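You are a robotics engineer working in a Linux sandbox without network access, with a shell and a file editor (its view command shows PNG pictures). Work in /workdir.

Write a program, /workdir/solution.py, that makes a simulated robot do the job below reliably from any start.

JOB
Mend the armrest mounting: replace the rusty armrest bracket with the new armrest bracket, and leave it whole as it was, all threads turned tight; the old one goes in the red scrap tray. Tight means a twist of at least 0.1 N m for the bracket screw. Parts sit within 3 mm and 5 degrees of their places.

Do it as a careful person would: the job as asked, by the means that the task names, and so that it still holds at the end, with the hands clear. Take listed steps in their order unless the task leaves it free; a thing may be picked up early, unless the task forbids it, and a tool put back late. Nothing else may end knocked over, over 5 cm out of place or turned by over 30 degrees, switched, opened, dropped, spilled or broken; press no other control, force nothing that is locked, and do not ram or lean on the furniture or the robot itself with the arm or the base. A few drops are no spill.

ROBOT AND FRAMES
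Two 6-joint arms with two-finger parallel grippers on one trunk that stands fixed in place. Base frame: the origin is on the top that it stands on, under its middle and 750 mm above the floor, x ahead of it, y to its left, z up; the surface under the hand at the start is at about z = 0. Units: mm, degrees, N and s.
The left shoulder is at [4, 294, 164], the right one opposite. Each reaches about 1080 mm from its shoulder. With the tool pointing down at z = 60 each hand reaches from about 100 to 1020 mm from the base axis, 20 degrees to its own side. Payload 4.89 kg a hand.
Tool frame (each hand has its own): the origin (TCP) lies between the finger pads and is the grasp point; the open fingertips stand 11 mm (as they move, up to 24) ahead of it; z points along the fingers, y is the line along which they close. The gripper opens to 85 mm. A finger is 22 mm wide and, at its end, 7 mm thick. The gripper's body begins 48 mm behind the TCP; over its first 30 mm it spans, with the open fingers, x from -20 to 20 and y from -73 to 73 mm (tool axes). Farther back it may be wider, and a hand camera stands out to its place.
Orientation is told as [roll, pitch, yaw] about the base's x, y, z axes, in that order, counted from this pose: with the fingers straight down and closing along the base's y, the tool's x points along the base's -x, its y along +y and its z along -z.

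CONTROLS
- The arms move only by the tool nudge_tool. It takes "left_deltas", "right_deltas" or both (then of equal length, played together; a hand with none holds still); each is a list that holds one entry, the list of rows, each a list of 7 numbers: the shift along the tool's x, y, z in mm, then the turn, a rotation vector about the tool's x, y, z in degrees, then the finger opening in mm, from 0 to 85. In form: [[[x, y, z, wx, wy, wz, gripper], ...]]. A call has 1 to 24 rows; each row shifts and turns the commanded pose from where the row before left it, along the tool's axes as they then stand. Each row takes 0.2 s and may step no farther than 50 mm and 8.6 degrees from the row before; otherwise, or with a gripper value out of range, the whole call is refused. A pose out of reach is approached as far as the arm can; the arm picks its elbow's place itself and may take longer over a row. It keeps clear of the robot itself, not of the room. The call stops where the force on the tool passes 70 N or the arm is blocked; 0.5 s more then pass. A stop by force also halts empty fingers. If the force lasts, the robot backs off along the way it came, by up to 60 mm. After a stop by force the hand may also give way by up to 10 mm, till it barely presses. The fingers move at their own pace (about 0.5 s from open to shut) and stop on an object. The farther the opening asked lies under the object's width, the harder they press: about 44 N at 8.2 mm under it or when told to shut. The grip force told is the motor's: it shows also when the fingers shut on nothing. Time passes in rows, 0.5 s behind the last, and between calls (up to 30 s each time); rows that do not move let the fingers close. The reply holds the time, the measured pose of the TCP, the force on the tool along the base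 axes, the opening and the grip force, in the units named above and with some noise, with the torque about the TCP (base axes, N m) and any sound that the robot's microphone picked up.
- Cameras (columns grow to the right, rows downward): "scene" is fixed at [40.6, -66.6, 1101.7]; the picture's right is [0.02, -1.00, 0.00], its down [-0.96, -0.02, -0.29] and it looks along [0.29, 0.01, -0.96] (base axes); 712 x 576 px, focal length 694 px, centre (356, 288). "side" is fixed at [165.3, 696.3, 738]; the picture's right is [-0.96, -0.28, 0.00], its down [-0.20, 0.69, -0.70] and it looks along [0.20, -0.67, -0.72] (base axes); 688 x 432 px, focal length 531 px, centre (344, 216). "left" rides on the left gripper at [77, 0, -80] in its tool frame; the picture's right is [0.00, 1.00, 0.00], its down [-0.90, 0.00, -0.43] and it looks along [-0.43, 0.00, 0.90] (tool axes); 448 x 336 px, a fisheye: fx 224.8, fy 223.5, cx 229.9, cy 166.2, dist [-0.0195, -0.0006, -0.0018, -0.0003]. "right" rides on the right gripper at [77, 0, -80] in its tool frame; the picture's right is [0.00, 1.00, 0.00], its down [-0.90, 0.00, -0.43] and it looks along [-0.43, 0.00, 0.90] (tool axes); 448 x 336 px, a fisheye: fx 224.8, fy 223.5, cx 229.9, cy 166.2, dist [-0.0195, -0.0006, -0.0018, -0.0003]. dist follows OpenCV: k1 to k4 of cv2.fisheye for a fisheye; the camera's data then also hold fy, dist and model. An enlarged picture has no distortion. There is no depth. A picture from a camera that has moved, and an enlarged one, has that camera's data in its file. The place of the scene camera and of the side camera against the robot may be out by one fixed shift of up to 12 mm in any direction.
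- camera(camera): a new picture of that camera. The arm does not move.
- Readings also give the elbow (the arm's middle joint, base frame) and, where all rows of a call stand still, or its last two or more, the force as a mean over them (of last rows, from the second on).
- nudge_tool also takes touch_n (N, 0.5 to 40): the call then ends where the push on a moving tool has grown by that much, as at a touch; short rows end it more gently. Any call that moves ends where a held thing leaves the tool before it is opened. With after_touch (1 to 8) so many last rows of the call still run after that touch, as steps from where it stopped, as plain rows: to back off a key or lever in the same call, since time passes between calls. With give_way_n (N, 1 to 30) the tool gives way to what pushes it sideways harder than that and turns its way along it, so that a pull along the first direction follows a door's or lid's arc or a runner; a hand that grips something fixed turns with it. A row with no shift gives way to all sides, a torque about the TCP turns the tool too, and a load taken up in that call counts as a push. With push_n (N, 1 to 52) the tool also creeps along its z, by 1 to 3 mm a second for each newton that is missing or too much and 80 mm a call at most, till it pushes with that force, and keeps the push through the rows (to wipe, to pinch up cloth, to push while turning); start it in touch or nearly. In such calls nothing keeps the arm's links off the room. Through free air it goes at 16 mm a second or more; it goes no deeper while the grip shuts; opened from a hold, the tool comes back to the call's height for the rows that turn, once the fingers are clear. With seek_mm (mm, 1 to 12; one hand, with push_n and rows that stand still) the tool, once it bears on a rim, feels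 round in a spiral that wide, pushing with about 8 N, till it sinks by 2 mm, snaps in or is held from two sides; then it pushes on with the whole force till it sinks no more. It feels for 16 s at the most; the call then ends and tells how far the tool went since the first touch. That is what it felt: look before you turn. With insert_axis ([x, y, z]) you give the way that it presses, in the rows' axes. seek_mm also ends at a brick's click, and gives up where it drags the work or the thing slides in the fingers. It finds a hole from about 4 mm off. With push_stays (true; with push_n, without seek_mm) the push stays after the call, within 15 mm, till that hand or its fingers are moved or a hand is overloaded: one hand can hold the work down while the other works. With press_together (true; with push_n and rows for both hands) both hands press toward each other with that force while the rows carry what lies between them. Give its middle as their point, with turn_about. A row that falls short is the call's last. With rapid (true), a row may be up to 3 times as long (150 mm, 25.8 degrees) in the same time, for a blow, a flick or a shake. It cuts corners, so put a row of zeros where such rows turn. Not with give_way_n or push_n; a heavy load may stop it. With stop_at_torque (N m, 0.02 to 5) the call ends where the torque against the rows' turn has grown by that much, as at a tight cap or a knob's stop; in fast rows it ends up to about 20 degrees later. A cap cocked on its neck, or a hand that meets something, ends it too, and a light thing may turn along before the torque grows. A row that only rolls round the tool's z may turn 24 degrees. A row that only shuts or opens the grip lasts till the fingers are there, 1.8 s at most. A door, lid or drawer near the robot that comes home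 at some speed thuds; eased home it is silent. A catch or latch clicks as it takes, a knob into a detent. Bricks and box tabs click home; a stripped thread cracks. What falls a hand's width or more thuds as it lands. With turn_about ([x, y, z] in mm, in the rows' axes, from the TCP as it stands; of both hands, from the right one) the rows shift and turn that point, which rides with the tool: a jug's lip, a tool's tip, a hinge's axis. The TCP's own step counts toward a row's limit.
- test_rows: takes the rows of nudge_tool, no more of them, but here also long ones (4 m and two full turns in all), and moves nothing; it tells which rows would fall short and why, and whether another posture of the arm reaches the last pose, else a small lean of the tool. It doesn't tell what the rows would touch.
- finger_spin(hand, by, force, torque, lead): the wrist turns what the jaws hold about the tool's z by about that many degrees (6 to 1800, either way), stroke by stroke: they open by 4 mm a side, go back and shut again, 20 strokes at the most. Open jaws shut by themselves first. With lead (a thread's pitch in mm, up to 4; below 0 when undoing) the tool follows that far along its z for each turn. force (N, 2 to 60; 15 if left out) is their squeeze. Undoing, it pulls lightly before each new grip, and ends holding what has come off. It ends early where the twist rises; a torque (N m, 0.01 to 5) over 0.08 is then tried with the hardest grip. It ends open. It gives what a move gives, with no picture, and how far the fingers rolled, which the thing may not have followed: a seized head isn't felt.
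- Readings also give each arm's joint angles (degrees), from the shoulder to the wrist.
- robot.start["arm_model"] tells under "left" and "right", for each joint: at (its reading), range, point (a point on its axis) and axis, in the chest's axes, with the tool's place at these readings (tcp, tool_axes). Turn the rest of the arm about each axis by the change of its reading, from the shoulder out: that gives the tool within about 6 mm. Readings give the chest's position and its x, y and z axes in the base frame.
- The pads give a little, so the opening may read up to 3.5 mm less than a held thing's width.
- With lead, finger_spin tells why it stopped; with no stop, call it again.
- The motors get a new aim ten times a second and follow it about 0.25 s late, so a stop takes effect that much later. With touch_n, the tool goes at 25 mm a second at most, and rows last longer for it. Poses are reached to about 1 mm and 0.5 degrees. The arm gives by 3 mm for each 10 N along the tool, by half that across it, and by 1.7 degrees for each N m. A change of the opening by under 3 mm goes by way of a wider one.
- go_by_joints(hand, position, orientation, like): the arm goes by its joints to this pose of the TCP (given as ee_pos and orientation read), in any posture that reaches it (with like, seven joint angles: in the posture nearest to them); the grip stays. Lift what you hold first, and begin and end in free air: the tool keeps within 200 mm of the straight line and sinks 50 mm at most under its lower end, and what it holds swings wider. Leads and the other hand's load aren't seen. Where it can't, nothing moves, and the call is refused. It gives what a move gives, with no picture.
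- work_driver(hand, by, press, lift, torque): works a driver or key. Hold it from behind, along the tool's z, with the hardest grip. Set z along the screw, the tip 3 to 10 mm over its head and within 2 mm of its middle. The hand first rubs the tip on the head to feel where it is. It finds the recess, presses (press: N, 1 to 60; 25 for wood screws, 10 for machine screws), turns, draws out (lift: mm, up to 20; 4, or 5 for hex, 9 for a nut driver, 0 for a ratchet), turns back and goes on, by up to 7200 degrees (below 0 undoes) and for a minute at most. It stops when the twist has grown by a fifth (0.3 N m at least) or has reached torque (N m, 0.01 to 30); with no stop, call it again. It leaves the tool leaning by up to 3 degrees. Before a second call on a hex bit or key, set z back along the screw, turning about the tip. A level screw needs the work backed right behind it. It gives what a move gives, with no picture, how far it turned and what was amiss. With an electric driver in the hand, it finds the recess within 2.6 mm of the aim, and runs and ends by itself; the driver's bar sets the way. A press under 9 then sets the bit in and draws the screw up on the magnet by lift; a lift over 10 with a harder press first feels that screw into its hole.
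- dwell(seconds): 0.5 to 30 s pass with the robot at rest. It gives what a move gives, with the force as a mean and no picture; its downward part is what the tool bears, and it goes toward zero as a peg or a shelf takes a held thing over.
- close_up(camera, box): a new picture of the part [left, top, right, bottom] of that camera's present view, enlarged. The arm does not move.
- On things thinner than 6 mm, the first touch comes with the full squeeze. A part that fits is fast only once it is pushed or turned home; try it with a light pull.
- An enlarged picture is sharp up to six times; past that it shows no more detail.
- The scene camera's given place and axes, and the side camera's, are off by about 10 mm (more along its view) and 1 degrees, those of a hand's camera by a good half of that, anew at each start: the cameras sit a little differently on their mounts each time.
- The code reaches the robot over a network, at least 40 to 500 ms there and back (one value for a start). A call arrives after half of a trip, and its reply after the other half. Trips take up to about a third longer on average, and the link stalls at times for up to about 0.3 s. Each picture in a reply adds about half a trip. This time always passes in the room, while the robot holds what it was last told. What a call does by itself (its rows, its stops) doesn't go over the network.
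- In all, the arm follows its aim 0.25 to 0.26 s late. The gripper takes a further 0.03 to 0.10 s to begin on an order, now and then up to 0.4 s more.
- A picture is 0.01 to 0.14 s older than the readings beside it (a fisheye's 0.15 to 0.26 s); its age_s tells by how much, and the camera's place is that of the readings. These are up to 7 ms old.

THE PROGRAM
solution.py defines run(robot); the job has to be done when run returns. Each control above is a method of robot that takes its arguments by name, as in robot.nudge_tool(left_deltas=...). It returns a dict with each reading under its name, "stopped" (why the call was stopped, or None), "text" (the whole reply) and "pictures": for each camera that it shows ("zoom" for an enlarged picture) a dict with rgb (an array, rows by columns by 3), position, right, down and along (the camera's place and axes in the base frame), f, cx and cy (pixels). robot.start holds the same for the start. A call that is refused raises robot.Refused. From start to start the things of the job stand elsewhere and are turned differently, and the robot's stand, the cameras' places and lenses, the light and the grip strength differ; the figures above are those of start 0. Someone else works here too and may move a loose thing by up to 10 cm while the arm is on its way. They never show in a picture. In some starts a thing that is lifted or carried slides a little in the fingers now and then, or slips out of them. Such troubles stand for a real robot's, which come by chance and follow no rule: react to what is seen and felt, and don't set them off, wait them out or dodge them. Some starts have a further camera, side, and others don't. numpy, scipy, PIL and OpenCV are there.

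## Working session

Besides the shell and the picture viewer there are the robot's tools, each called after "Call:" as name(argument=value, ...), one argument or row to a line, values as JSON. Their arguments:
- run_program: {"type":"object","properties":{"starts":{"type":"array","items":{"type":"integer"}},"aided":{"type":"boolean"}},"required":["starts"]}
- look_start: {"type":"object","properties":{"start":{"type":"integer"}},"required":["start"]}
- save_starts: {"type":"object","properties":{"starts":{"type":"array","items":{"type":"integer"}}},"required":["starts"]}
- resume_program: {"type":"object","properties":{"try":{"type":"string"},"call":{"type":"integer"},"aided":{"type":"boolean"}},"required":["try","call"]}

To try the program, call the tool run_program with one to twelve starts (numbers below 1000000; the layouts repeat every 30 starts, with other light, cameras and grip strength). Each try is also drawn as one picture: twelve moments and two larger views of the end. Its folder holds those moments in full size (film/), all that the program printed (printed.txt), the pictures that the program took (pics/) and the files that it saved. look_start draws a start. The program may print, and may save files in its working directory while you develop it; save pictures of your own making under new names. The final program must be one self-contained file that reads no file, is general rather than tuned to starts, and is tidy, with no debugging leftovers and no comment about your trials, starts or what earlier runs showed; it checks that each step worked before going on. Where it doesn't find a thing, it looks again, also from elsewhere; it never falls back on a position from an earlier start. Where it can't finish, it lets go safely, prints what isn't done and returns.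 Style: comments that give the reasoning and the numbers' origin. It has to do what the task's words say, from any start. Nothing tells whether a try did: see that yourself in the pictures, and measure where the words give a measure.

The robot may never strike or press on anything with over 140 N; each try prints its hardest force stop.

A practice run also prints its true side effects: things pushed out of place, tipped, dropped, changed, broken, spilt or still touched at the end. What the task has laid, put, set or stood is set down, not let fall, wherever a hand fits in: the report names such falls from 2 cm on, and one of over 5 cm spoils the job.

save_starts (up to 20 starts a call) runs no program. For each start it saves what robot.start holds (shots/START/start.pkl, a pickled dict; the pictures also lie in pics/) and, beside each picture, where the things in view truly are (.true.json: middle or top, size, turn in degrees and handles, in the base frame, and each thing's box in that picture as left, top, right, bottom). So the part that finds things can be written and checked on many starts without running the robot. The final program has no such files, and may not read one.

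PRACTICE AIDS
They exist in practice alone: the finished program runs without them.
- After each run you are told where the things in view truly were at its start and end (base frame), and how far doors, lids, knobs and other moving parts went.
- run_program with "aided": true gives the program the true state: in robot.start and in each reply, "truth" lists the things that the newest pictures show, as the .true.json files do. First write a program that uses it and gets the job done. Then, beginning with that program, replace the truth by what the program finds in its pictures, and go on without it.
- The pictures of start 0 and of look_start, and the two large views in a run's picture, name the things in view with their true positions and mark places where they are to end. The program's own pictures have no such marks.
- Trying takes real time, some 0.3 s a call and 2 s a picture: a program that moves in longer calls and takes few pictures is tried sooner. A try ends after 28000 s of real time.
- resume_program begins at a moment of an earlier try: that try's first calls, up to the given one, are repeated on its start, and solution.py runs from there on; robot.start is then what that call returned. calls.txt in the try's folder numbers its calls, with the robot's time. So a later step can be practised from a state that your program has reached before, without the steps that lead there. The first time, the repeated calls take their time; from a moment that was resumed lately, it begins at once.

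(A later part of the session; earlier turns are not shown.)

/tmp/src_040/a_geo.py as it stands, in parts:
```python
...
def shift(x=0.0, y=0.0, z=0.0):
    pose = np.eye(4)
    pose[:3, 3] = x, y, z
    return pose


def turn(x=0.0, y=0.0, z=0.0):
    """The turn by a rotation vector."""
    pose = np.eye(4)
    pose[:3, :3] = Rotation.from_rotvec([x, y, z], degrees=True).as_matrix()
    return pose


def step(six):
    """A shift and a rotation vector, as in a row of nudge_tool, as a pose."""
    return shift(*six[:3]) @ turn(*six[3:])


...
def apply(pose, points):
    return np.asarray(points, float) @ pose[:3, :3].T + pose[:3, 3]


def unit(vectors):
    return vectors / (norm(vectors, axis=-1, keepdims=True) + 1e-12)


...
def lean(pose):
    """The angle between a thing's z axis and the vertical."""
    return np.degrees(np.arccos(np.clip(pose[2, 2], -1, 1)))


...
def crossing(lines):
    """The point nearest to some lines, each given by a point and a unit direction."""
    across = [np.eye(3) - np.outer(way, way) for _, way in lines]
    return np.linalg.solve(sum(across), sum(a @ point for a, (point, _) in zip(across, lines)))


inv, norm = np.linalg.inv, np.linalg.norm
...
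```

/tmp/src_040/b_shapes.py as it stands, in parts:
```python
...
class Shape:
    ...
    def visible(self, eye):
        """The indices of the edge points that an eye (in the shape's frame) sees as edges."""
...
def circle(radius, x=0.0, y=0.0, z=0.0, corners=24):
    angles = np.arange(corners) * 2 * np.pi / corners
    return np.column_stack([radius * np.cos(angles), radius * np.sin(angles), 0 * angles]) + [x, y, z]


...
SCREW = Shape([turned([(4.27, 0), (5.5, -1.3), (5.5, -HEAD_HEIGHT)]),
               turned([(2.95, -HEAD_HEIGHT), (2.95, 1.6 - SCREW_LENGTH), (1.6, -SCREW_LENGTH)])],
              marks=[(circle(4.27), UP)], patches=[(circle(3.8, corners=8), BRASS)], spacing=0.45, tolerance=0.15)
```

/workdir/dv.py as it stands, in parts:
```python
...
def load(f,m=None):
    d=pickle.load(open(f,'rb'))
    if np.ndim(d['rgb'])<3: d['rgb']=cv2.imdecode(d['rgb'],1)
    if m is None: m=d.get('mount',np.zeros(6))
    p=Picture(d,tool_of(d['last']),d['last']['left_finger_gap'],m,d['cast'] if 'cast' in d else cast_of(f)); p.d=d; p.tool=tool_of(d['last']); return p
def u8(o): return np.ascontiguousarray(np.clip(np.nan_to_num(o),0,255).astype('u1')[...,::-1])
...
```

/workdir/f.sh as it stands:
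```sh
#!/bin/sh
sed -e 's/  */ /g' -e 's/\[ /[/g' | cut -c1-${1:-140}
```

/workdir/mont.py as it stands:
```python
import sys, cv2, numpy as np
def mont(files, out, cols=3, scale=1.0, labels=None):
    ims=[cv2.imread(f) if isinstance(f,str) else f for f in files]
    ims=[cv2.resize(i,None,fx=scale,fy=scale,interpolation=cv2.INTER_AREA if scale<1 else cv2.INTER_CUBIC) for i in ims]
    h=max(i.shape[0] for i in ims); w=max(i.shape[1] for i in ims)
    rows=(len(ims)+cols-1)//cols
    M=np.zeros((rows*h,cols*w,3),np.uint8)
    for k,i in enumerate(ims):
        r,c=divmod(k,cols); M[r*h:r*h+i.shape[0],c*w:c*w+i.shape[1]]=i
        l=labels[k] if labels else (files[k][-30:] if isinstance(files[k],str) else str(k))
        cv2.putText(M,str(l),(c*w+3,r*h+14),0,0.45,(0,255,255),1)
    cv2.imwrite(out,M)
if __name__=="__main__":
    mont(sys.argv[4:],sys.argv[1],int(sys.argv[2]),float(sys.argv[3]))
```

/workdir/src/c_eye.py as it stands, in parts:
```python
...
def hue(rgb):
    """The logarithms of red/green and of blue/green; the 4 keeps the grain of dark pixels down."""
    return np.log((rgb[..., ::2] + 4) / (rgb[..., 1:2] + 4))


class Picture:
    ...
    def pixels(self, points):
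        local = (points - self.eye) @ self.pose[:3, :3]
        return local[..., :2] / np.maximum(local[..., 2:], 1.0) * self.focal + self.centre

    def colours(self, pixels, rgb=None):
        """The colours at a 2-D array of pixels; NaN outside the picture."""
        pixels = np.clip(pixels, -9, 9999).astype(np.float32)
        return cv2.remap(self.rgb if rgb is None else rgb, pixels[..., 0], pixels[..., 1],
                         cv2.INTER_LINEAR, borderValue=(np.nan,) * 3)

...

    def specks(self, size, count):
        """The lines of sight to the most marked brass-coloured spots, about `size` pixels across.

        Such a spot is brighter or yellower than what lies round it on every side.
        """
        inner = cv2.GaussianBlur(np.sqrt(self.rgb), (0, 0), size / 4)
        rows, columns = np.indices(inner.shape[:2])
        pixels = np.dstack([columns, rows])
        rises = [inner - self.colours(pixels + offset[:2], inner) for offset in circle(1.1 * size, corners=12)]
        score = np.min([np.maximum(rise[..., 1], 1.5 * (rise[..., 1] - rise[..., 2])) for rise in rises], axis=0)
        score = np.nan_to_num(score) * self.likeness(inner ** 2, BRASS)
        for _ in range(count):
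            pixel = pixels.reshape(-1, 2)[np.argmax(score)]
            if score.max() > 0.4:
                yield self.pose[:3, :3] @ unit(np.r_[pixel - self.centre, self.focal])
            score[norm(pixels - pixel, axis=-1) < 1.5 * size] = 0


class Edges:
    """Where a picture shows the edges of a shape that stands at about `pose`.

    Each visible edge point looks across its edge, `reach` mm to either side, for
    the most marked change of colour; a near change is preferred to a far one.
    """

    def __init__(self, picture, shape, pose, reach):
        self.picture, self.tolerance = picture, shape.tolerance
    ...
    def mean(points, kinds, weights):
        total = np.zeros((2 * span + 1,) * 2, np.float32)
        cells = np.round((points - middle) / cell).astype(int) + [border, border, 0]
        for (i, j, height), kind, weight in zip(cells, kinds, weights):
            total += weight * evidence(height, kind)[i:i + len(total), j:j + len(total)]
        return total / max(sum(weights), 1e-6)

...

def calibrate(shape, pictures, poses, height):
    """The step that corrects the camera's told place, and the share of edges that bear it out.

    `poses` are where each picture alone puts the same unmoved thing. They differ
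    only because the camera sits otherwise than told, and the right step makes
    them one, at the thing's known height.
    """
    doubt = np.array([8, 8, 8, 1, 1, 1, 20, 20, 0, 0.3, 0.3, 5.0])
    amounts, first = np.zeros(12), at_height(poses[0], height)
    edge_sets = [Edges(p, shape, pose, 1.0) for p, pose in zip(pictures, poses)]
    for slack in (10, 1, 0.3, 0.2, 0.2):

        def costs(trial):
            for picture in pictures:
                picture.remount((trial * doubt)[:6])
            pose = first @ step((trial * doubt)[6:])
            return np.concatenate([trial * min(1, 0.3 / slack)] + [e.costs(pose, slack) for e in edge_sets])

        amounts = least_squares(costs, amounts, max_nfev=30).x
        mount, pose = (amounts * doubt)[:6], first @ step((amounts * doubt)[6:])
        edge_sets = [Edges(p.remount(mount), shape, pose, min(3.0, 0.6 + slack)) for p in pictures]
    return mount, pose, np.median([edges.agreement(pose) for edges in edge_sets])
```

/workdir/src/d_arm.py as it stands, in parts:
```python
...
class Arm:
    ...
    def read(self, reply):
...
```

Call:
run_program(
  starts=[109,125,37,136,121,36,104,112,115,130,102,133],
  aided=true,
)

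```text
start 109: the program ran to its end; ended at 343 s after 226 calls; force stops 0; side effects: none; picture: runs/044_start109/film.png
truly, at the start (base frame, mm): armrest bracket middle [243.0, 101.0, 37.0], turned -96.0 degrees; armrest bracket middle [355.0, -430.0, 79.0], turned 90.0 degrees; screw cover middle [355.0, -95.0, 84.0], turned -90.0 degrees; screw cover middle [355.0, -405.0, 84.0], turned -90.0 degrees; rusty armrest bracket middle [355.0, -70.0, 79.0], turned -90.0 degrees; scrap top [287.0, 278.0, 4.0], turned -91.0 degrees; seat leaflet middle [555.0, 240.0, 133.0], turned -88.0 degrees; screw block middle [415.0, 90.0, 6.0], turned -90.0 degrees; typist seat middle [355.0, -250.0, 43.0], turned -90.0 degrees; bracket rest middle [243.0, 101.0, 14.0], turned -96.0 degrees; red scrap tray middle [287.0, 278.0, 13.0], turned -91.0 degrees; cross screwdriver middle [361.0, 445.0, 101.0], turned -8.0 degrees
truly, at the end (base frame, mm): armrest bracket middle [243.0, 101.0, 37.0], turned -96.0 degrees; armrest bracket middle [355.0, -430.0, 79.0], turned 90.0 degrees; bracket screw middle [439.0, 53.0, 4.0], turned -18.0 degrees; bracket screw middle [485.0, -3.0, 4.0], turned 51.0 degrees; bracket screw middle [448.0, -58.0, 78.0], turned 63.0 degrees; screw cover middle [395.0, -205.0, 79.0], turned -90.0 degrees; screw cover middle [355.0, -405.0, 84.0], turned -90.0 degrees; rusty armrest bracket middle [355.0, -70.0, 79.0], turned -90.0 degrees; scrap top [287.0, 278.0, 4.0], turned -91.0 degrees; screw block middle [415.0, 90.0, 6.0], turned -90.0 degrees; typist seat middle [355.0, -250.0, 43.0], turned -90.0 degrees; seat leaflet middle [558.0, 241.0, 133.0], turned -87.0 degrees; bracket rest middle [243.0, 101.0,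 14.0], turned -96.0 degrees
truly, parts that move: way bar (green end pushed in: it drives in; red: o slides from -5 (shut) to 5 (open) mm: -5 at the start, -5 to -5 on the way, -5 at the end; electric cross screwdriver shaft turns from 0 (shut) to 360 (open) degrees: 0 at the start, -0.1 to 15250.2 on the way, 15250.2 at the end

start 125: the program ran to its end; ended at 362 s after 215 calls; force stops 0; side effects: none; picture: runs/044_start125/film.png
truly, at the start (base frame, mm): armrest bracket middle [239.0, 49.0, 37.0], turned -89.0 degrees; armrest bracket middle [405.0, -430.0, 79.0], turned 90.0 degrees; screw cover middle [405.0, -95.0, 84.0], turned -90.0 degrees; screw cover middle [405.0, -405.0, 84.0], turned -90.0 degrees; rusty armrest bracket middle [405.0, -70.0, 79.0], turned -90.0 degrees; scrap top [359.0, 264.0, 4.0], turned -77.0 degrees; seat leaflet middle [620.0, 207.0, 133.0], turned -88.0 degrees; screw block middle [465.0, 90.0, 6.0], turned -90.0 degrees; red scrap tray middle [359.0, 264.0, 13.0], turned -77.0 degrees; typist seat middle [405.0, -250.0, 43.0], turned -90.0 degrees; bracket rest middle [239.0, 49.0, 14.0], turned -89.0 degrees
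truly, at the end (base frame, mm): armrest bracket middle [239.0, 49.0, 37.0], turned -89.0 degrees; armrest bracket middle [405.0, -430.0, 79.0], turned 90.0 degrees; bracket screw middle [471.0, 65.0, 20.0], turned 92.0 degrees; bracket screw middle [413.0, -85.0, 83.0], turned -152.0 degrees; screw cover middle [445.0, -206.0, 79.0], turned -90.0 degrees; screw cover middle [405.0, -405.0, 84.0], turned -90.0 degrees; rusty armrest bracket middle [405.0, -70.0, 79.0], turned -90.0 degrees; scrap top [359.0, 264.0, 4.0], turned -77.0 degrees; typist seat middle [405.0, -250.0, 43.0], turned -90.0 degrees; screw block middle [465.0, 90.0, 6.0], turned -90.0 degrees; bracket rest middle [239.0, 49.0, 14.0], turned -89.0 degrees; seat leaflet middle [620.0, 207.0, 133.0], turned -88.0 degrees
truly, parts that move: way bar (green end pushed in: it drives in; red: o slides from -5 (shut) to 5 (open) mm: -5 at the start, -5 to -5 on the way, -5 at the end; electric cross screwdriver shaft turns from 0 (shut) to 360 (open) degrees: 0 at the start, -0.3 to 15227.5 on the way, 15227.2 at the end

start 37: the program ran to its end; ended at 351 s after 213 calls; force stops 0; side effects: none; picture: runs/044_start37/film.png
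truly, at the start (base frame, mm): armrest bracket middle [271.0, 208.0, 37.0], turned -105.0 degrees; armrest bracket middle [405.0, -330.0, 79.0], turned 90.0 degrees; screw cover middle [405.0, 5.0, 84.0], turned -90.0 degrees; screw cover middle [405.0, -305.0, 84.0], turned -90.0 degrees; rusty armrest bracket middle [405.0, 30.0, 79.0], turned -90.0 degrees; scrap top [345.0, 410.0, 4.0], turned -90.0 degrees; seat leaflet middle [602.0, 339.0, 133.0], turned -89.0 degrees; screw block middle [465.0, 190.0, 6.0], turned -90.0 degrees; typist seat middle [405.0, -150.0, 43.0], turned -90.0 degrees; cross screwdriver middle [427.0, 553.0, 101.0], turned 3.0 degrees; electric cross screwdriver middle [343.0, 551.0, 159.0], turned 3.0 degrees; red scrap tray middle [345.0, 410.0, 13.0], turned -90.0 degrees; bracket rest middle [271.0, 208.0, 14.0], turned -105.0 degrees; way bar (green end pushed in: it drives in; red: o middle [343.0, 555.0, 108.0], slid to -5.0 (shut -5.0, open 5.0)
truly, at the end (base frame, mm): armrest bracket middle [271.0, 208.0, 37.0], turned -105.0 degrees; armrest bracket middle [405.0, -330.0, 79.0], turned 90.0 degrees; bracket screw middle [441.0, 219.0, 4.0], turned 18.0 degrees; bracket screw middle [469.0, 161.0, 16.0], turned 131.0 degrees; bracket screw middle [419.0, 11.0, 79.0], turned 0.0 degrees; screw cover middle [446.0, -105.0, 79.0], turned -90.0 degrees; screw cover middle [405.0, -305.0, 84.0], turned -90.0 degrees; rusty armrest bracket middle [405.0, 30.0, 79.0], turned -90.0 degrees; scrap top [345.0, 410.0, 4.0], turned -90.0 degrees; typist seat middle [405.0, -150.0, 43.0], turned -90.0 degrees; screw block middle [465.0, 190.0, 6.0], turned -90.0 degrees; bracket rest middle [271.0, 208.0, 14.0], turned -105.0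 degrees; seat leaflet middle [602.0, 339.0, 133.0], turned -89.0 degrees
truly, parts that move: way bar (green end pushed in: it drives in; red: o slides from -5 (shut) to 5 (open) mm: -5 at the start, -5 to -5 on the way, -5 at the end; electric cross screwdriver shaft turns from 0 (shut) to 360 (open) degrees: 0 at the start, 0 to 15273.5 on the way, 15273.3 at the end

start 136: the program ran to its end; ended at 317 s after 214 calls; force stops 0; side effects: none; picture: runs/044_start136/film.png
truly, at the start (base frame, mm): armrest bracket middle [153.0, 222.0, 37.0], turned -86.0 degrees; armrest bracket middle [355.0, -330.0, 79.0], turned 90.0 degrees; screw cover middle [355.0, 5.0, 84.0], turned -90.0 degrees; screw cover middle [355.0, -305.0, 84.0], turned -90.0 degrees; rusty armrest bracket middle [355.0, 30.0, 79.0], turned -90.0 degrees; scrap top [260.0, 388.0, 4.0], turned -98.0 degrees; seat leaflet middle [572.0, 324.0, 133.0], turned -90.0 degrees; screw block middle [415.0, 190.0, 6.0], turned -90.0 degrees; typist seat middle [355.0, -150.0, 43.0], turned -90.0 degrees; cross screwdriver middle [380.0, 555.0, 101.0], turned 8.0 degrees; electric cross screwdriver middle [297.0, 543.0, 159.0], turned 8.0 degrees; red scrap tray middle [260.0, 388.0, 13.0], turned -98.0 degrees; way bar (green end pushed in: it drives in; red: o middle [296.0, 548.0, 108.0], slid to -5.0 (shut -5.0, open 5.0); tool block middle [339.0, 548.0, 35.0], turned 8.0 degrees
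truly, at the end (base frame, mm): armrest bracket middle [153.0, 222.0, 37.0], turned -86.0 degrees; armrest bracket middle [355.0, -330.0, 79.0], turned 90.0 degrees; bracket screw middle [463.0, 208.0, 8.0], turned 126.0 degrees; bracket screw middle [411.0, 168.0, 16.0], turned -153.0 degrees; bracket screw middle [379.0, 32.0, 77.0], turned 117.0 degrees; screw cover middle [395.0, -106.0, 79.0], turned -90.0 degrees; screw cover middle [355.0, -305.0, 84.0], turned -90.0 degrees; rusty armrest bracket middle [355.0, 30.0, 79.0], turned -90.0 degrees; scrap top [260.0, 388.0, 4.0], turned -98.0 degrees; typist seat middle [355.0, -150.0, 43.0], turned -90.0 degrees; screw block middle [415.0, 190.0, 6.0], turned -90.0 degrees; seat leaflet middle [572.0, 324.0, 133.0], turned -90.0 degrees; bracket rest middle [153.0, 222.0, 14.0], turned -86.0 degrees
truly, parts that move: way bar (green end pushed in: it drives in; red: o slides from -5 (shut) to 5 (open) mm: -5 at the start, -5 to -5 on the way, -5 at the end; electric cross screwdriver shaft turns from 0 (shut) to 360 (open) degrees: 0 at the start, 0 to 17012.6 on the way, 17012.6 at the end

start 121: the program ran to its end; ended at 312 s after 212 calls; force stops 0; side effects: none; picture: runs/044_start121/film.png
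truly, at the start (base frame, mm): armrest bracket middle [264.0, 203.0, 37.0], turned -116.0 degrees; armrest bracket middle [405.0, -330.0, 79.0], turned 90.0 degrees; screw cover middle [405.0, 5.0, 84.0], turned -90.0 degrees; screw cover middle [405.0, -305.0, 84.0], turned -90.0 degrees; rusty armrest bracket middle [405.0, 30.0, 79.0], turned -90.0 degrees; scrap top [333.0, 404.0, 4.0], turned -90.0 degrees; seat leaflet middle [601.0, 339.0, 133.0], turned -92.0 degrees; screw block middle [465.0, 190.0, 6.0], turned -90.0 degrees; typist seat middle [405.0, -150.0, 43.0], turned -90.0 degrees; cross screwdriver middle [423.0, 536.0, 101.0], turned -1.0 degrees; electric cross screwdriver middle [339.0, 538.0, 159.0], turned -1.0 degrees
truly, at the end (base frame, mm): armrest bracket middle [264.0, 203.0, 37.0], turned -116.0 degrees; armrest bracket middle [405.0, -330.0, 79.0], turned 90.0 degrees; bracket screw middle [461.0, 178.0, 20.0], turned -49.0 degrees; bracket screw middle [489.0, -4.0, 83.0], turned 154.0 degrees; screw cover middle [446.0, -104.0, 79.0], turned -90.0 degrees; screw cover middle [405.0, -305.0, 84.0], turned -90.0 degrees; rusty armrest bracket middle [405.0, 30.0, 79.0], turned -90.0 degrees; scrap top [333.0, 404.0, 4.0], turned -90.0 degrees; typist seat middle [405.0, -150.0, 43.0], turned -90.0 degrees; screw block middle [465.0, 190.0, 6.0], turned -90.0 degrees; seat leaflet middle [601.0, 339.0, 133.0], turned -92.0 degrees; bracket rest middle [264.0, 203.0, 14.0], turned -116.0 degrees
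truly, parts that move: way bar (green end pushed in: it drives in; red: o slides from -5 (shut) to 5 (open) mm: -5 at the start, -5 to -5 on the way, -5 at the end; electric cross screwdriver shaft turns from 0 (shut) to 360 (open) degrees: 0 at the start, -0.1 to 14702.7 on the way, 14702.6 at the end

start 36: the program ran to its end; ended at 319 s after 214 calls; force stops 0; side effects: none; picture: runs/044_start36/film.png
truly, at the start (base frame, mm): armrest bracket middle [231.0, 154.0, 37.0], turned -103.0 degrees; armrest bracket middle [405.0, -380.0, 79.0], turned 90.0 degrees; screw cover middle [405.0, -45.0, 84.0], turned -90.0 degrees; screw cover middle [405.0, -355.0, 84.0], turned -90.0 degrees; rusty armrest bracket middle [405.0, -20.0, 79.0], turned -90.0 degrees; scrap top [329.0, 334.0, 4.0], turned -96.0 degrees; seat leaflet middle [619.0, 329.0, 133.0], turned -91.0 degrees; screw block middle [465.0, 140.0, 6.0], turned -90.0 degrees; typist seat middle [405.0, -200.0, 43.0], turned -90.0 degrees; red scrap tray middle [329.0, 334.0, 13.0], turned -96.0 degrees; bracket rest middle [231.0, 154.0, 14.0], turned -103.0 degrees; cross screwdriver middle [322.0, 487.0, 101.0], turned -1.0 degrees
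truly, at the end (base frame, mm): armrest bracket middle [231.0, 154.0, 37.0], turned -103.0 degrees; armrest bracket middle [405.0, -380.0, 79.0], turned 90.0 degrees; bracket screw middle [494.0, 163.0, 4.0], turned 107.0 degrees; bracket screw middle [475.0, 111.0, 20.0], turned -28.0 degrees; bracket screw middle [350.0, -41.0, 79.0], turned -128.0 degrees; screw cover middle [445.0, -154.0, 79.0], turned -90.0 degrees; screw cover middle [405.0, -355.0, 84.0], turned -90.0 degrees; rusty armrest bracket middle [405.0, -19.0, 79.0], turned -90.0 degrees; scrap top [329.0, 334.0, 4.0], turned -96.0 degrees; typist seat middle [405.0, -200.0, 43.0], turned -90.0 degrees; screw block middle [465.0, 140.0, 6.0], turned -90.0 degrees; bracket rest middle [231.0, 154.0, 14.0], turned -103.0 degrees
truly, parts that move: way bar (green end pushed in: it drives in; red: o slides from -5 (shut) to 5 (open) mm: -5 at the start, -5 to -5 on the way, -5 at the end; electric cross screwdriver shaft turns from 0 (shut) to 360 (open) degrees: 0 at the start, 0 to 14955.1 on the way, 14954.9 at the end

start 104: the program ran to its end; ended at 384 s after 212 calls; force stops 0; side effects: none; picture: runs/044_start104/film.png
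truly, at the start (base frame, mm): armrest bracket middle [173.0, 123.0, 37.0], turned -91.0 degrees; armrest bracket middle [355.0, -380.0, 79.0], turned 90.0 degrees; screw cover middle [355.0, -45.0, 84.0], turned -90.0 degrees; screw cover middle [355.0, -355.0, 84.0], turned -90.0 degrees; rusty armrest bracket middle [355.0, -20.0, 79.0], turned -90.0 degrees; scrap top [282.0, 284.0, 4.0], turned -92.0 degrees; seat leaflet middle [564.0, 270.0, 133.0], turned -87.0 degrees; typist seat middle [355.0, -200.0, 43.0], turned -90.0 degrees; screw block middle [415.0, 140.0, 6.0], turned -90.0 degrees; red scrap tray middle [282.0, 284.0, 13.0], turned -92.0 degrees; cross screwdriver middle [290.0, 491.0, 101.0], turned 14.0 degrees; electric cross screwdriver middle [209.0, 472.0, 159.0], turned 14.0 degrees
truly, at the end (base frame, mm): armrest bracket middle [173.0, 123.0, 37.0], turned -91.0 degrees; armrest bracket middle [355.0, -380.0, 79.0], turned 90.0 degrees; bracket screw middle [469.0, 157.0, 4.0], turned 134.0 degrees; bracket screw middle [476.0, -29.0, 74.0], turned -160.0 degrees; screw cover middle [395.0, -156.0, 79.0], turned -90.0 degrees; screw cover middle [355.0, -355.0, 84.0], turned -90.0 degrees; rusty armrest bracket middle [355.0, -20.0, 79.0], turned -90.0 degrees; scrap top [282.0, 284.0, 4.0], turned -92.0 degrees; typist seat middle [355.0, -200.0, 43.0], turned -90.0 degrees; screw block middle [415.0, 140.0, 6.0], turned -90.0 degrees; seat leaflet middle [564.0, 270.0, 133.0], turned -87.0 degrees
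truly, parts that move: way bar (green end pushed in: it drives in; red: o slides from -5 (shut) to 5 (open) mm: -5 at the start, -5 to -5 on the way, -5 at the end; electric cross screwdriver shaft turns from 0 (shut) to 360 (open) degrees: 0 at the start, 0 to 15802.8 on the way, 15802.8 at the end

start 112: the program ran to its end; ended at 407 s after 214 calls; force stops 0; side effects: none; picture: runs/044_start112/film.png
truly, at the start (base frame, mm): armrest bracket middle [336.0, 167.0, 37.0], turned -91.0 degrees; armrest bracket middle [405.0, -330.0, 79.0], turned 90.0 degrees; screw cover middle [405.0, 5.0, 84.0], turned -90.0 degrees; screw cover middle [405.0, -305.0, 84.0], turned -90.0 degrees; rusty armrest bracket middle [405.0, 30.0, 79.0], turned -90.0 degrees; scrap top [362.0, 369.0, 4.0], turned -95.0 degrees; seat leaflet middle [617.0, 379.0, 133.0], turned -93.0 degrees; screw block middle [465.0, 190.0, 6.0], turned -90.0 degrees; cross screwdriver middle [353.0, 516.0, 101.0], turned -3.0 degrees; typist seat middle [405.0, -150.0, 43.0], turned -90.0 degrees; red scrap tray middle [362.0, 369.0, 13.0], turned -95.0 degrees; electric cross screwdriver middle [270.0, 521.0, 159.0], turned -3.0 degrees; bracket rest middle [336.0, 167.0, 14.0], turned -91.0 degrees; way bar (green end pushed in: it drives in; red: o middle [270.0, 525.0, 108.0], slid to -5.0 (shut -5.0, open 5.0); tool block middle [312.0, 518.0, 35.0], turned -3.0 degrees
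truly, at the end (base frame, mm): armrest bracket middle [336.0, 167.0, 37.0], turned -91.0 degrees; armrest bracket middle [405.0, -330.0, 79.0], turned 90.0 degrees; bracket screw middle [474.0, -2.0, 83.0], turned 138.0 degrees; screw cover middle [446.0, -105.0, 79.0], turned -90.0 degrees; screw cover middle [405.0, -305.0, 84.0], turned -90.0 degrees; rusty armrest bracket middle [405.0, 30.0, 79.0], turned -90.0 degrees; scrap top [362.0, 369.0, 4.0], turned -95.0 degrees; typist seat middle [405.0, -150.0, 43.0], turned -90.0 degrees; screw block middle [465.0, 190.0, 6.0], turned -90.0 degrees; bracket rest middle [336.0, 167.0, 14.0], turned -91.0 degrees; seat leaflet middle [617.0, 379.0, 133.0], turned -93.0 degrees
truly, parts that move: way bar (green end pushed in: it drives in; red: o slides from -5 (shut) to 5 (open) mm: -5 at the start, -5 to -5 on the way, -5 at the end; electric cross screwdriver shaft turns from 0 (shut) to 360 (open) degrees: 0 at the start, -0.1 to 16313 on the way, 16313 at the end

start 115: the program ran to its end; ended at 331 s after 215 calls; force stops 0; side effects: none; picture: runs/044_start115/film.png
truly, at the start (base frame, mm): armrest bracket middle [169.0, 172.0, 37.0], turned -103.0 degrees; armrest bracket middle [355.0, -380.0, 79.0], turned 90.0 degrees; screw cover middle [355.0, -45.0, 84.0], turned -90.0 degrees; screw cover middle [355.0, -355.0, 84.0], turned -90.0 degrees; rusty armrest bracket middle [355.0, -20.0, 79.0], turned -90.0 degrees; scrap top [285.0, 335.0, 4.0], turned -90.0 degrees; seat leaflet middle [570.0, 313.0, 133.0], turned -90.0 degrees; typist seat middle [355.0, -200.0, 43.0], turned -90.0 degrees; screw block middle [415.0, 140.0, 6.0], turned -90.0 degrees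; cross screwdriver middle [388.0, 495.0, 101.0], turned 14.0 degrees; electric cross screwdriver middle [307.0, 475.0, 159.0], turned 14.0 degrees
truly, at the end (base frame, mm): armrest bracket middle [169.0, 172.0, 37.0], turned -103.0 degrees; armrest bracket middle [355.0, -380.0, 79.0], turned 90.0 degrees; bracket screw middle [411.0, 154.0, 20.0], turned 55.0 degrees; bracket screw middle [430.0, -81.0, 74.0], turned -174.0 degrees; screw cover middle [397.0, -156.0, 79.0], turned -90.0 degrees; screw cover middle [355.0, -355.0, 84.0], turned -90.0 degrees; rusty armrest bracket middle [355.0, -20.0, 79.0], turned -90.0 degrees; scrap top [285.0, 335.0, 4.0], turned -90.0 degrees; typist seat middle [355.0, -200.0, 43.0], turned -90.0 degrees; screw block middle [415.0, 140.0, 6.0], turned -90.0 degrees
truly, parts that move: way bar (green end pushed in: it drives in; red: o slides from -5 (shut) to 5 (open) mm: -5 at the start, -5 to -5 on the way, -5 at the end; electric cross screwdriver shaft turns from 0 (shut) to 360 (open) degrees: 0 at the start, 0 to 15063.1 on the way, 15063.1 at the end

start 130: the program ran to its end; ended at 502 s after 311 calls; force stops 0; side effects: none; picture: runs/044_start130/film.png
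truly, at the start (base frame, mm): armrest bracket middle [251.0, 97.0, 37.0], turned -97.0 degrees; armrest bracket middle [405.0, -430.0, 79.0], turned 90.0 degrees; screw cover middle [405.0, -95.0, 84.0], turned -90.0 degrees; screw cover middle [405.0, -405.0, 84.0], turned -90.0 degrees; rusty armrest bracket middle [405.0, -70.0, 79.0], turned -90.0 degrees; scrap top [256.0, 260.0, 4.0], turned -93.0 degrees; typist seat middle [405.0, -250.0, 43.0], turned -90.0 degrees; seat leaflet middle [625.0, 218.0, 133.0], turned -91.0 degrees; screw block middle [465.0, 90.0, 6.0], turned -90.0 degrees; cross screwdriver middle [398.0, 422.0, 101.0], turned -15.0 degrees; bracket rest middle [251.0, 97.0, 14.0], turned -97.0 degrees; electric cross screwdriver middle [318.0, 445.0, 159.0], turned -15.0 degrees; red scrap tray middle [256.0, 260.0, 13.0], turned -93.0 degrees
truly, at the end (base frame, mm): armrest bracket middle [251.0, 97.0, 37.0], turned -97.0 degrees; armrest bracket middle [405.0, -430.0, 79.0], turned 90.0 degrees; bracket screw middle [511.0, -38.0, 4.0], turned 10.0 degrees; bracket screw middle [450.0, 25.0, 4.0], turned 84.0 degrees; bracket screw middle [338.0, -92.0, 79.0], turned -153.0 degrees; screw cover middle [446.0, -205.0, 79.0], turned -90.0 degrees; screw cover middle [405.0, -405.0, 84.0], turned -90.0 degrees; rusty armrest bracket middle [405.0, -70.0, 79.0], turned -90.0 degrees; scrap top [256.0, 260.0, 4.0], turned -93.0 degrees; typist seat middle [405.0, -250.0, 43.0], turned -90.0 degrees; screw block middle [465.0, 90.0, 6.0], turned -90.0 degrees; bracket rest middle [251.0, 97.0, 14.0], turned -97.0 degrees; seat leaflet middle [625.0, 218.0, 133.0], turned -91.0 degrees
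truly, parts that move: way bar (green end pushed in: it drives in; red: o slides from -5 (shut) to 5 (open) mm: -5 at the start, -5 to -5 on the way, -5 at the end; electric cross screwdriver shaft turns from 0 (shut) to 360 (open) degrees: 0 at the start, -0.2 to 15117.6 on the way, 15117.4 at the end
trouble: stopped in row 12 (left hand): the held thing left the tool; the commanded pose is now the measured one   [t 307, call 196]
trouble: the fingers met something on the way to the screw   [t 349, call 222]
trouble: the fingers met something on the way to the screw   [t 388, call 245]
trouble: the screw does not stand in its hole   [t 462, call 289]
trouble: the hand has not got to where it was sent   [t 497, call 308]
stopped: the hand has not got to where it was sent   [t 500, call 310]
not done: drop   [t 500, call 310]

start 102: the program ran to its end; ended at 315 s after 214 calls; force stops 0; side effects: none; picture: runs/044_start102/film.png
truly, at the start (base frame, mm): armrest bracket middle [246.0, 204.0, 37.0], turned -74.0 degrees; armrest bracket middle [405.0, -330.0, 79.0], turned 90.0 degrees; screw cover middle [405.0, 5.0, 84.0], turned -90.0 degrees; screw cover middle [405.0, -305.0, 84.0], turned -90.0 degrees; rusty armrest bracket middle [405.0, 30.0, 79.0], turned -90.0 degrees; scrap top [327.0, 393.0, 4.0], turned -90.0 degrees; seat leaflet middle [595.0, 306.0, 133.0], turned -90.0 degrees; screw block middle [465.0, 190.0, 6.0], turned -90.0 degrees; typist seat middle [405.0, -150.0, 43.0], turned -90.0 degrees; cross screwdriver middle [325.0, 536.0, 101.0], turned 3.0 degrees; red scrap tray middle [327.0, 393.0, 13.0], turned -90.0 degrees; electric cross screwdriver middle [241.0, 532.0, 159.0], turned 3.0 degrees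; bracket rest middle [246.0, 204.0, 14.0], turned -74.0 degrees; way bar (green end pushed in: it drives in; red: o middle [241.0, 537.0, 108.0], slid to -5.0 (shut -5.0, open 5.0)
truly, at the end (base frame, mm): armrest bracket middle [246.0, 204.0, 37.0], turned -74.0 degrees; armrest bracket middle [405.0, -330.0, 79.0], turned 90.0 degrees; bracket screw middle [492.0, 219.0, 4.0], turned -82.0 degrees; bracket screw middle [437.0, 156.0, 8.0], turned 160.0 degrees; bracket screw middle [373.0, -47.0, 74.0], turned -21.0 degrees; screw cover middle [445.0, -105.0, 79.0], turned -90.0 degrees; screw cover middle [405.0, -305.0, 84.0], turned -90.0 degrees; rusty armrest bracket middle [405.0, 30.0, 79.0], turned -90.0 degrees; scrap top [327.0, 393.0, 4.0], turned -90.0 degrees; typist seat middle [405.0, -150.0, 43.0], turned -90.0 degrees; screw block middle [463.0, 190.0, 6.0], turned -91.0 degrees; bracket rest middle [246.0, 204.0, 14.0], turned -74.0 degrees
truly, parts that move: way bar (green end pushed in: it drives in; red: o slides from -5 (shut) to 5 (open) mm: -5 at the start, -5 to -5 on the way, -5 at the end; electric cross screwdriver shaft turns from 0 (shut) to 360 (open) degrees: 0 at the start, 0 to 16109.3 on the way, 16109.2 at the end

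start 133: the program ran to its end; ended at 319 s after 235 calls; force stops 0; side effects: none; picture: runs/044_start133/film.png
truly, at the start (base frame, mm): armrest bracket middle [175.0, 75.0, 37.0], turned -83.0 degrees; armrest bracket middle [355.0, -430.0, 79.0], turned 90.0 degrees; screw cover middle [355.0, -95.0, 84.0], turned -90.0 degrees; screw cover middle [355.0, -405.0, 84.0], turned -90.0 degrees; rusty armrest bracket middle [355.0, -70.0, 79.0], turned -90.0 degrees; scrap top [273.0, 246.0, 4.0], turned -93.0 degrees; seat leaflet middle [563.0, 230.0, 133.0], turned -95.0 degrees; typist seat middle [355.0, -250.0, 43.0], turned -90.0 degrees; screw block middle [415.0, 90.0, 6.0], turned -90.0 degrees; cross screwdriver middle [343.0, 356.0, 101.0], turned -6.0 degrees; electric cross screwdriver middle [262.0, 362.0, 159.0], turned 9.0 degrees; way bar (green end pushed in: it drives in; red: o middle [261.0, 366.0, 108.0], slid to -5.0 (shut -5.0, open 5.0); red scrap tray middle [273.0, 246.0, 13.0], turned -93.0 degrees; tool block middle [303.0, 358.0, 35.0], turned -2.0 degrees; electric cross screwdriver shaft middle [261.0, 360.0, 55.0], turned to 0.0 degrees (shut 0.0, open 360.0)
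truly, at the end (base frame, mm): armrest bracket middle [175.0, 75.0, 37.0], turned -83.0 degrees; armrest bracket middle [355.0, -430.0, 79.0], turned 90.0 degrees; bracket screw middle [441.0, -92.0, 83.0], turned -98.0 degrees; screw cover middle [394.0, -205.0, 79.0], turned -90.0 degrees; screw cover middle [355.0, -405.0, 84.0], turned -90.0 degrees; rusty armrest bracket middle [355.0, -70.0, 79.0], turned -90.0 degrees; scrap top [273.0, 246.0, 4.0], turned -93.0 degrees; typist seat middle [355.0, -250.0, 43.0], turned -90.0 degrees; screw block middle [415.0, 90.0, 6.0], turned -90.0 degrees; seat leaflet middle [563.0, 230.0, 133.0], turned -95.0 degrees
truly, parts that move: way bar (green end pushed in: it drives in; red: o slides from -5 (shut) to 5 (open) mm: -5 at the start, -5 to -5 on the way, -5 at the end; electric cross screwdriver shaft turns from 0 (shut) to 360 (open) degrees: 0 at the start, 0 to 14606.7 on the way, 14606.7 at the end
```

```bash
cd /workdir; for r in runs/041*; do echo $r; grep -E 'zoom|not in view|calib' $r/dev.txt | ./f.sh | tr '\n' ';'; echo; done
```

```text
runs/041*
grep: runs/041*/dev.txt: No such file or directory
```

```bash
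cd /workdir; for r in runs/044*; do echo -n "${r#runs/044_start}: "; grep -E 'zoom|not in view' $r/dev.txt | sed -e 's/zoom//' -e 's/\.0//g' | ./f.sh | tr '\n' ';'; echo; done; grep -E 'STOP|heard|^trouble|^done' runs/044_start130/dev.txt | ./f.sh 130 | tail -14
```

```text
102:  p035 [492, 219, 4] 74; p043 [437, 156, 8] 0; p051 [373, -47, 74] 74;
104:  p035 [469, 157, 4] 75; p043 [387, 31, 8] 0; p051 [476, -29, 74] 74;
109:  p047 [439, 53, 4] 74; p055 [485, -3, 4] 75; p063 [448, -58, 78] 180;
112:  p037 [463, 128, 4] 75; p045 [456, 131, 4] 74; p053 [474, -2, 83] 0;
115:  p038 [411, 154, 20] 180; p046 [445, 32, 8] 180; p054 [430, -81, 74] 74;
121:  p035 [461, 178, 20] 0; p043 [486, 167, 4] 74; p051 [489, -4, 83] 0;
125:  p038 [471, 65, 20] 0; p046 [480, -20, 8] 0; p054 [413, -85, 83] 0;
130:  p038 [511, -38, 4] 74; p046 [450, 25, 4] 74;
133:  p050 [439, 136, 4] 74; p058 [399, -8, 4] 75; p066 [441, -92, 83] 0;
136:  p036 [463, 208, 8] 180; p044 [411, 168, 16] 74; p052 [379, 32, 77] 107;
36:  p037 [494, 163, 4] 74; p045 [475, 111, 20] 0; p053 [350, -41, 79] 75;
37:  p036 [441, 219, 4] 74; p044 [469, 161, 16] 74; p052 [419, 11, 79] 74;
done: screw 1 undone [t 138, call 91]
done: screw 2 undone [t 159, call 101]
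done: screw 3 undone [t 180, call 111]
done: the driver put back [t 208, call 127]
 > heard: thud t 229.2
done: drop [t 251, call 156]
 > heard: thud t 268.2
done: drop [t 291, call 185]
 STOP t 307.4 [392.3, -114.0, 134.6] [0.3, -14.7, -56.8] F [0.0, 0.0, -1.2] T [0.01, -0.01, 0.0] gap 4.9 e commanded pose is now t
trouble: stopped in row 12 (left hand): the held thing left the tool; the commanded pose is now the measured one [t 307, call 196]
trouble: the fingers met something on the way to the screw [t 349, call 222]
trouble: the fingers met something on the way to the screw [t 388, call 245]
trouble: the screw does not stand in its hole [t 462, call 289]
trouble: the hand has not got to where it was sent [t 497, call 308]
```

```bash
cd /workdir; cat > t19.py <<'E'
from dv import *
def strays():
    out=[]
    for run in sorted(glob.glob('runs/044*')):
        L=open(run+'/dev.txt').read()
        for m in re.finditer(r'zoom p(\d+) (\[.*?\]) (\d+)',L):
            n=int(m.group(1)); c=np.array(eval(m.group(2))); P=[]
            for k in range(n-1,n+5):
                f=f'{run}/p{k:03d}.pkl'
                if not glob.glob(f): break
                p=load(f)
                if k>n and (norm(p.eye-c)>260 or norm(p.pixels(c)-np.array(p.rgb.shape[1::-1])/2)>80): break
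                p.n=k; P.append(p)
            out.append((run[9:],c,int(m.group(3)),P))
    return out
def crop(p,c,im,half=16,size=110):
    u=p.pixels(c); r=half*p.focal/norm(p.eye-c)
    M=np.array([[size/2/r,0,size/2-u[0]*size/2/r],[0,size/2/r,size/2-u[1]*size/2/r]]); return cv2.warpAffine(im,M,(size,size))
if __name__=='__main__':
    S=strays(); print(len(S),[len(s[3]) for s in S]); ims=[];lab=[]
    for name,c,tilt,P in S:
        for k in (0,2,5):
            p=P[min(k,len(P)-1)]; g=cv2.GaussianBlur(p.rgb,(0,0),0.25*p.focal/norm(p.eye-c)); ix=-(hue(g)-p.cast).sum(-1)
            ims+=[crop(p,c,u8(p.rgb),size=88),crop(p,c,u8(np.dstack([ix*400]*3)),size=88)]; lab+=[name[5:] if k==0 else '','']
    mont(ims,'v/a.png',18,1,lab)
E
python3 t19.py
```

```text
35 [6, 6, 6, 6, 6, 6, 6, 6, 6, 6, 6, 6, 6, 6, 6, 6, 6, 6, 6, 6, 6, 6, 6, 6, 6, 6, 6, 6, 6, 6, 6, 6, 6, 6, 6]
```

View /workdir/v/a.png

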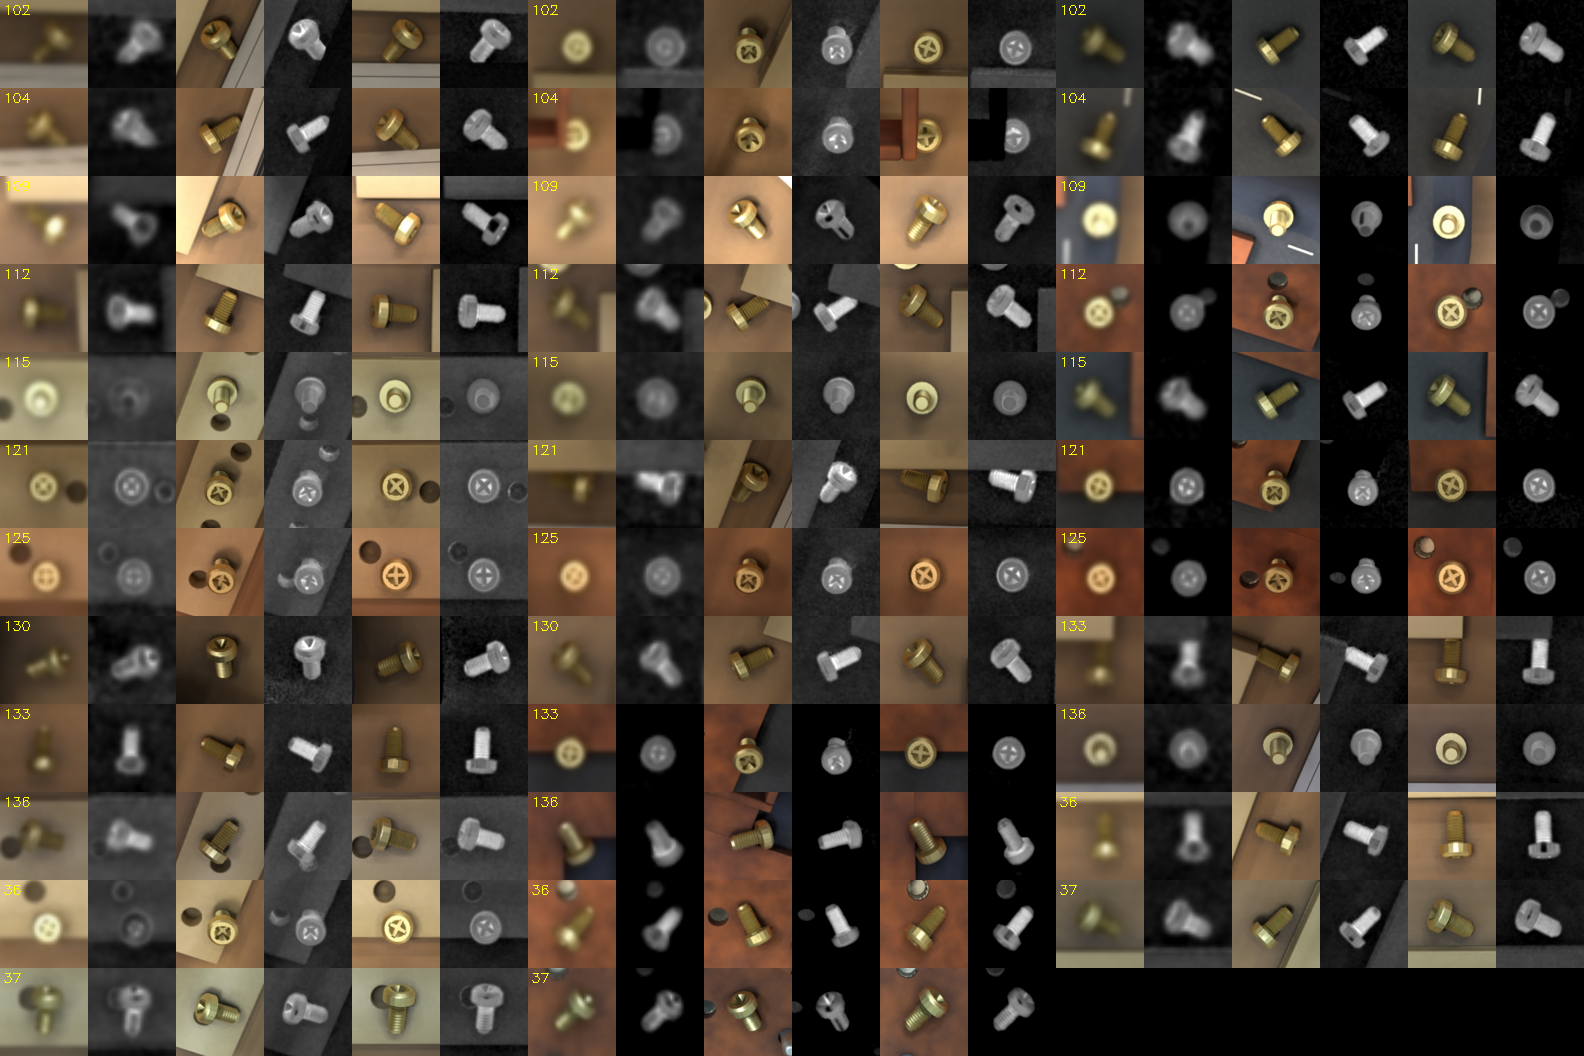

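```bash
cd /workdir; python3 - <<'E'
c='src/c_eye.py'; s=open(c).read()
a=s.index('    def specks(self'); b=s.index('class Edges')
s=s[:a]+'''    def brass(self, blur):
        """A map of how little red and blue the picture shows beside its green, blurred by so many pixels.

        Brass reads 0.3 to 0.7, the block 0.15, the table under 0.1 even in the shade, grey and rust 0 or less.
        """
        index = -np.sum(hue(cv2.GaussianBlur(self.rgb, (0, 0), blur / 2)) - self.cast, axis=-1)
        return cv2.GaussianBlur(np.clip(index, 0.05, 0.35).astype(np.float32), (0, 0), blur)

    def specks(self, size, count):
        """The lines of sight to the spots, about `size` pixels across, that are most brassy beside what is round them."""
        inner = self.brass(size / 4)
        rows, columns = np.indices(inner.shape)
        pixels = np.dstack([columns, rows])
        ring = [self.colours(pixels + offset[:2], inner) for offset in circle(1.1 * size, corners=12)]
        score = np.nan_to_num(inner - np.sort(ring, axis=0)[-3])
        for _ in range(count):
            pixel = pixels.reshape(-1, 2)[np.argmax(score)]
            if score.max() > 0.03:
                yield self.pose[:3, :3] @ unit(np.r_[pixel - self.centre, self.focal])
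            score[norm(pixels - pixel, axis=-1) < 1.2 * size] = 0


'''+s[b:]
a=s.index('def calibrate(')
s=s[:a]+'''def fit_brass(shape, pictures, guesses):
    """The pose at which a brass thing best fills its silhouettes in several pictures, and how well (0 to 1)."""
    points = shape.points[shape.owner >= 0][::7]
    middle = shift(*points.mean(axis=0))

    def gaps(pose, maps):
        seen = [picture.colours(picture.pixels(apply(pose, points))[None], brass)[0]
                for picture, brass in zip(pictures, maps)]
        return 1 - np.nan_to_num(np.concatenate(seen))

    def settled(guess, maps):
        def pose(trial):
            return guess @ middle @ step(np.r_[trial[:3], 8 * trial[3:], 0]) @ inv(middle)
        # The maps are read to 1/32 pixel, so the trial steps must not be finer.
        best = least_squares(lambda trial: gaps(pose(trial - 10), maps), np.full(5, 10.0), diff_step=0.02, max_nfev=15)
        return pose(best.x - 10), 1 - np.sqrt(np.mean(best.fun ** 2))

    for blur, keep in ((1.6, 4), (0.7, 1)):
        maps = [picture.brass(blur * picture.focal / norm(picture.eye - guesses[0][:3, 3])) for picture in pictures]
        maps = [(brass - np.median(brass)) / (brass.max() - np.median(brass) + 1e-3) for brass in maps]
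        results = sorted((settled(guess, maps) for guess in guesses), key=lambda result: -result[1])[:keep]
        guesses = [pose for pose, _ in results]
    return results[0]


'''+s[a:]
open(c,'w').write(s)
E
cat > t20.py <<'E'
from t19 import *
import time,sys
ATT=[np.eye(4),turn(x=180)]+[turn(z=y)@turn(y=-80) for y in range(0,360,45)]
S=strays(); ims=[];lab=[]; E=[]
for name,c,tilt,P in S:
    w=P[0]; size=11*w.focal/(w.eye[2]-35); sp=list(w.specks(size,8)); d=[norm(np.cross(c-w.eye,s)) for s in sp]
    rank=int(np.argmin(d)) if d and min(d)<8 else -1
    lines=[];pics=[]
    for p in P[2:5]:
        q=list(p.specks(11*p.focal/norm(p.eye-c),3)); q=[s for s in q if norm(np.cross(c-p.eye,s))<7]
        if q: lines.append((p.eye,q[0])); pics.append(p)
    if len(lines)<2: print(name,c,'too few'); continue
    m=crossing(lines); t0=time.time()
    T,sc=fit_brass(SCREW,pics,[shift(*m)@a@shift(z=6) for a in ATT]); e=apply(T,[0,0,-7.5])-c; E.append(e)
    print(name[5:],c.astype(int),'rank %d/%d'%(rank,len(sp)),len(pics),e.round(1),'tilt %d/%.0f'%(tilt,lean(T)),'%.2f'%sc,'%.1fs'%(time.time()-t0))
    for p in P[2:6:3]+P[3:4]:
        im=u8(p.rgb); 
        for u in p.pixels(apply(T,SCREW.points[SCREW.visible(apply(inv(T),p.eye))][::4])): cv2.circle(im,tuple(np.round(u).astype(int).tolist()),1,(0,255,0),-1)
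        ims.append(crop(p,c,im,13,105)); lab.append(name[5:] if p is P[2] else '')
print(np.mean(E,0),np.std(E,0)); mont(ims,'v/a.png',15,1,lab)
E
python3 t20.py
```

```text
102 [492 219   4] rank 1/7 3 [ 0.3  0.9 -0.8] tilt 74/69 0.77 0.2s
102 [437 156   8] rank 2/8 3 [ 0.7  0.7 -0.3] tilt 0/7 0.78 0.2s
102 [373 -47  74] rank 0/4 3 [ 0.9  0.9 -0.3] tilt 74/66 0.71 0.2s
104 [469 157   4] rank 0/4 3 [0.  0.8 0.3] tilt 75/68 0.71 0.2s
104 [387  31   8] rank 2/8 2 [0.1 2.4 3.9] tilt 0/15 0.67 0.1s
104 [476 -29  74] rank 0/4 3 [1.4 0.1 0.4] tilt 74/75 0.70 0.2s
109 [439  53   4] rank 2/8 3 [ 0.2 -0.5  0.4] tilt 74/77 0.67 0.2s
109 [485  -3   4] rank 0/8 3 [ 0.8 -0.5 -0.8] tilt 75/67 0.64 0.2s
109 [448 -58  78] rank 0/8 3 [ 1.4 -0.5 -7. ] tilt 180/11 0.65 0.2s
112 [463 128   4] rank 0/8 3 [ 1.2 -0.8 -0.1] tilt 75/67 0.72 0.2s
112 [456 131   4] rank 1/8 3 [ 0.5 -0.5 -0.1] tilt 74/74 0.75 0.2s
112 [474  -2  83] rank 0/5 3 [ 1.1 -0.3  4.6] tilt 0/166 0.64 0.2s
115 [411 154  20] rank 0/3 3 [ 1.  -0.3 -7.7] tilt 180/11 0.75 0.2s
115 [445  32   8] rank 1/5 3 [ 1.7 -0.6 -7.5] tilt 180/12 0.72 0.2s
115 [430 -81  74] rank 0/2 3 [ 1.  -0.1 -0.1] tilt 74/67 0.68 0.2s
121 [461 178  20] rank 1/8 3 [ 0.2 -0.1 -0.2] tilt 0/7 0.82 0.2s
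121 [486 167   4] rank 1/8 3 [-1.   2.2  3.4] tilt 74/167 0.71 0.2s
121 [489  -4  83] rank 0/8 3 [-0.1 -0.4 -0.1] tilt 0/4 0.69 0.2s
125 [471  65  20] rank 1/7 3 [ 1.1 -0.2 -1. ] tilt 0/7 0.81 0.2s
125 [480 -20   8] rank 1/5 3 [ 1.  -0.2 -1. ] tilt 0/7 0.80 0.2s
125 [413 -85  83] rank 0/6 3 [ 1.3 -0.4 -0.4] tilt 0/4 0.64 0.2s
130 [511 -38   4] rank 2/8 2 [ 0.9  3.2 -3.7] tilt 74/18 0.74 0.1s
130 [450  25   4] rank 0/8 3 [ 1.3  0.4 -0.3] tilt 74/71 0.76 0.2s
133 [439 136   4] rank 0/2 3 [ 3.4 -0.8 -0.1] tilt 74/28 0.61 0.2s
133 [399  -8   4] rank 1/5 3 [ 0.9 -1.  -0.2] tilt 75/78 0.71 0.2s
133 [441 -92  83] rank 0/3 3 [ 0.5 -1.5  5.1] tilt 0/165 0.65 0.2s
136 [463 208   8] rank 0/2 3 [ 1.8 -0.4 -7.4] tilt 180/12 0.74 0.2s
136 [411 168  16] rank 2/6 3 [ 0.8 -1.3  0.3] tilt 74/68 0.78 0.2s
136 [379  32  77] rank 0/4 3 [ 4.   1.1 -0.7] tilt 107/21 0.60 0.2s
36 [494 163   4] rank 0/4 3 [-0.1  0.5 -0.5] tilt 74/78 0.71 0.2s
36 [475 111  20] rank 2/5 3 [ 1.2  0.2 -1.2] tilt 0/9 0.79 0.2s
36 [350 -41  79] rank 0/6 3 [ 3.2 -1.2  0.6] tilt 75/165 0.55 0.2s
37 [441 219   4] rank 0/4 3 [-0.6 -0.4  0.1] tilt 74/70 0.70 0.2s
37 [469 161  16] rank 2/5 3 [-4.   0.2  1.4] tilt 74/160 0.76 0.2s
37 [419  11  79] rank 0/3 3 [-1.7  1.1  0.3] tilt 74/161 0.52 0.2s
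[ 0.76  0.08 -0.59] [1.36 1.02 2.94]
```

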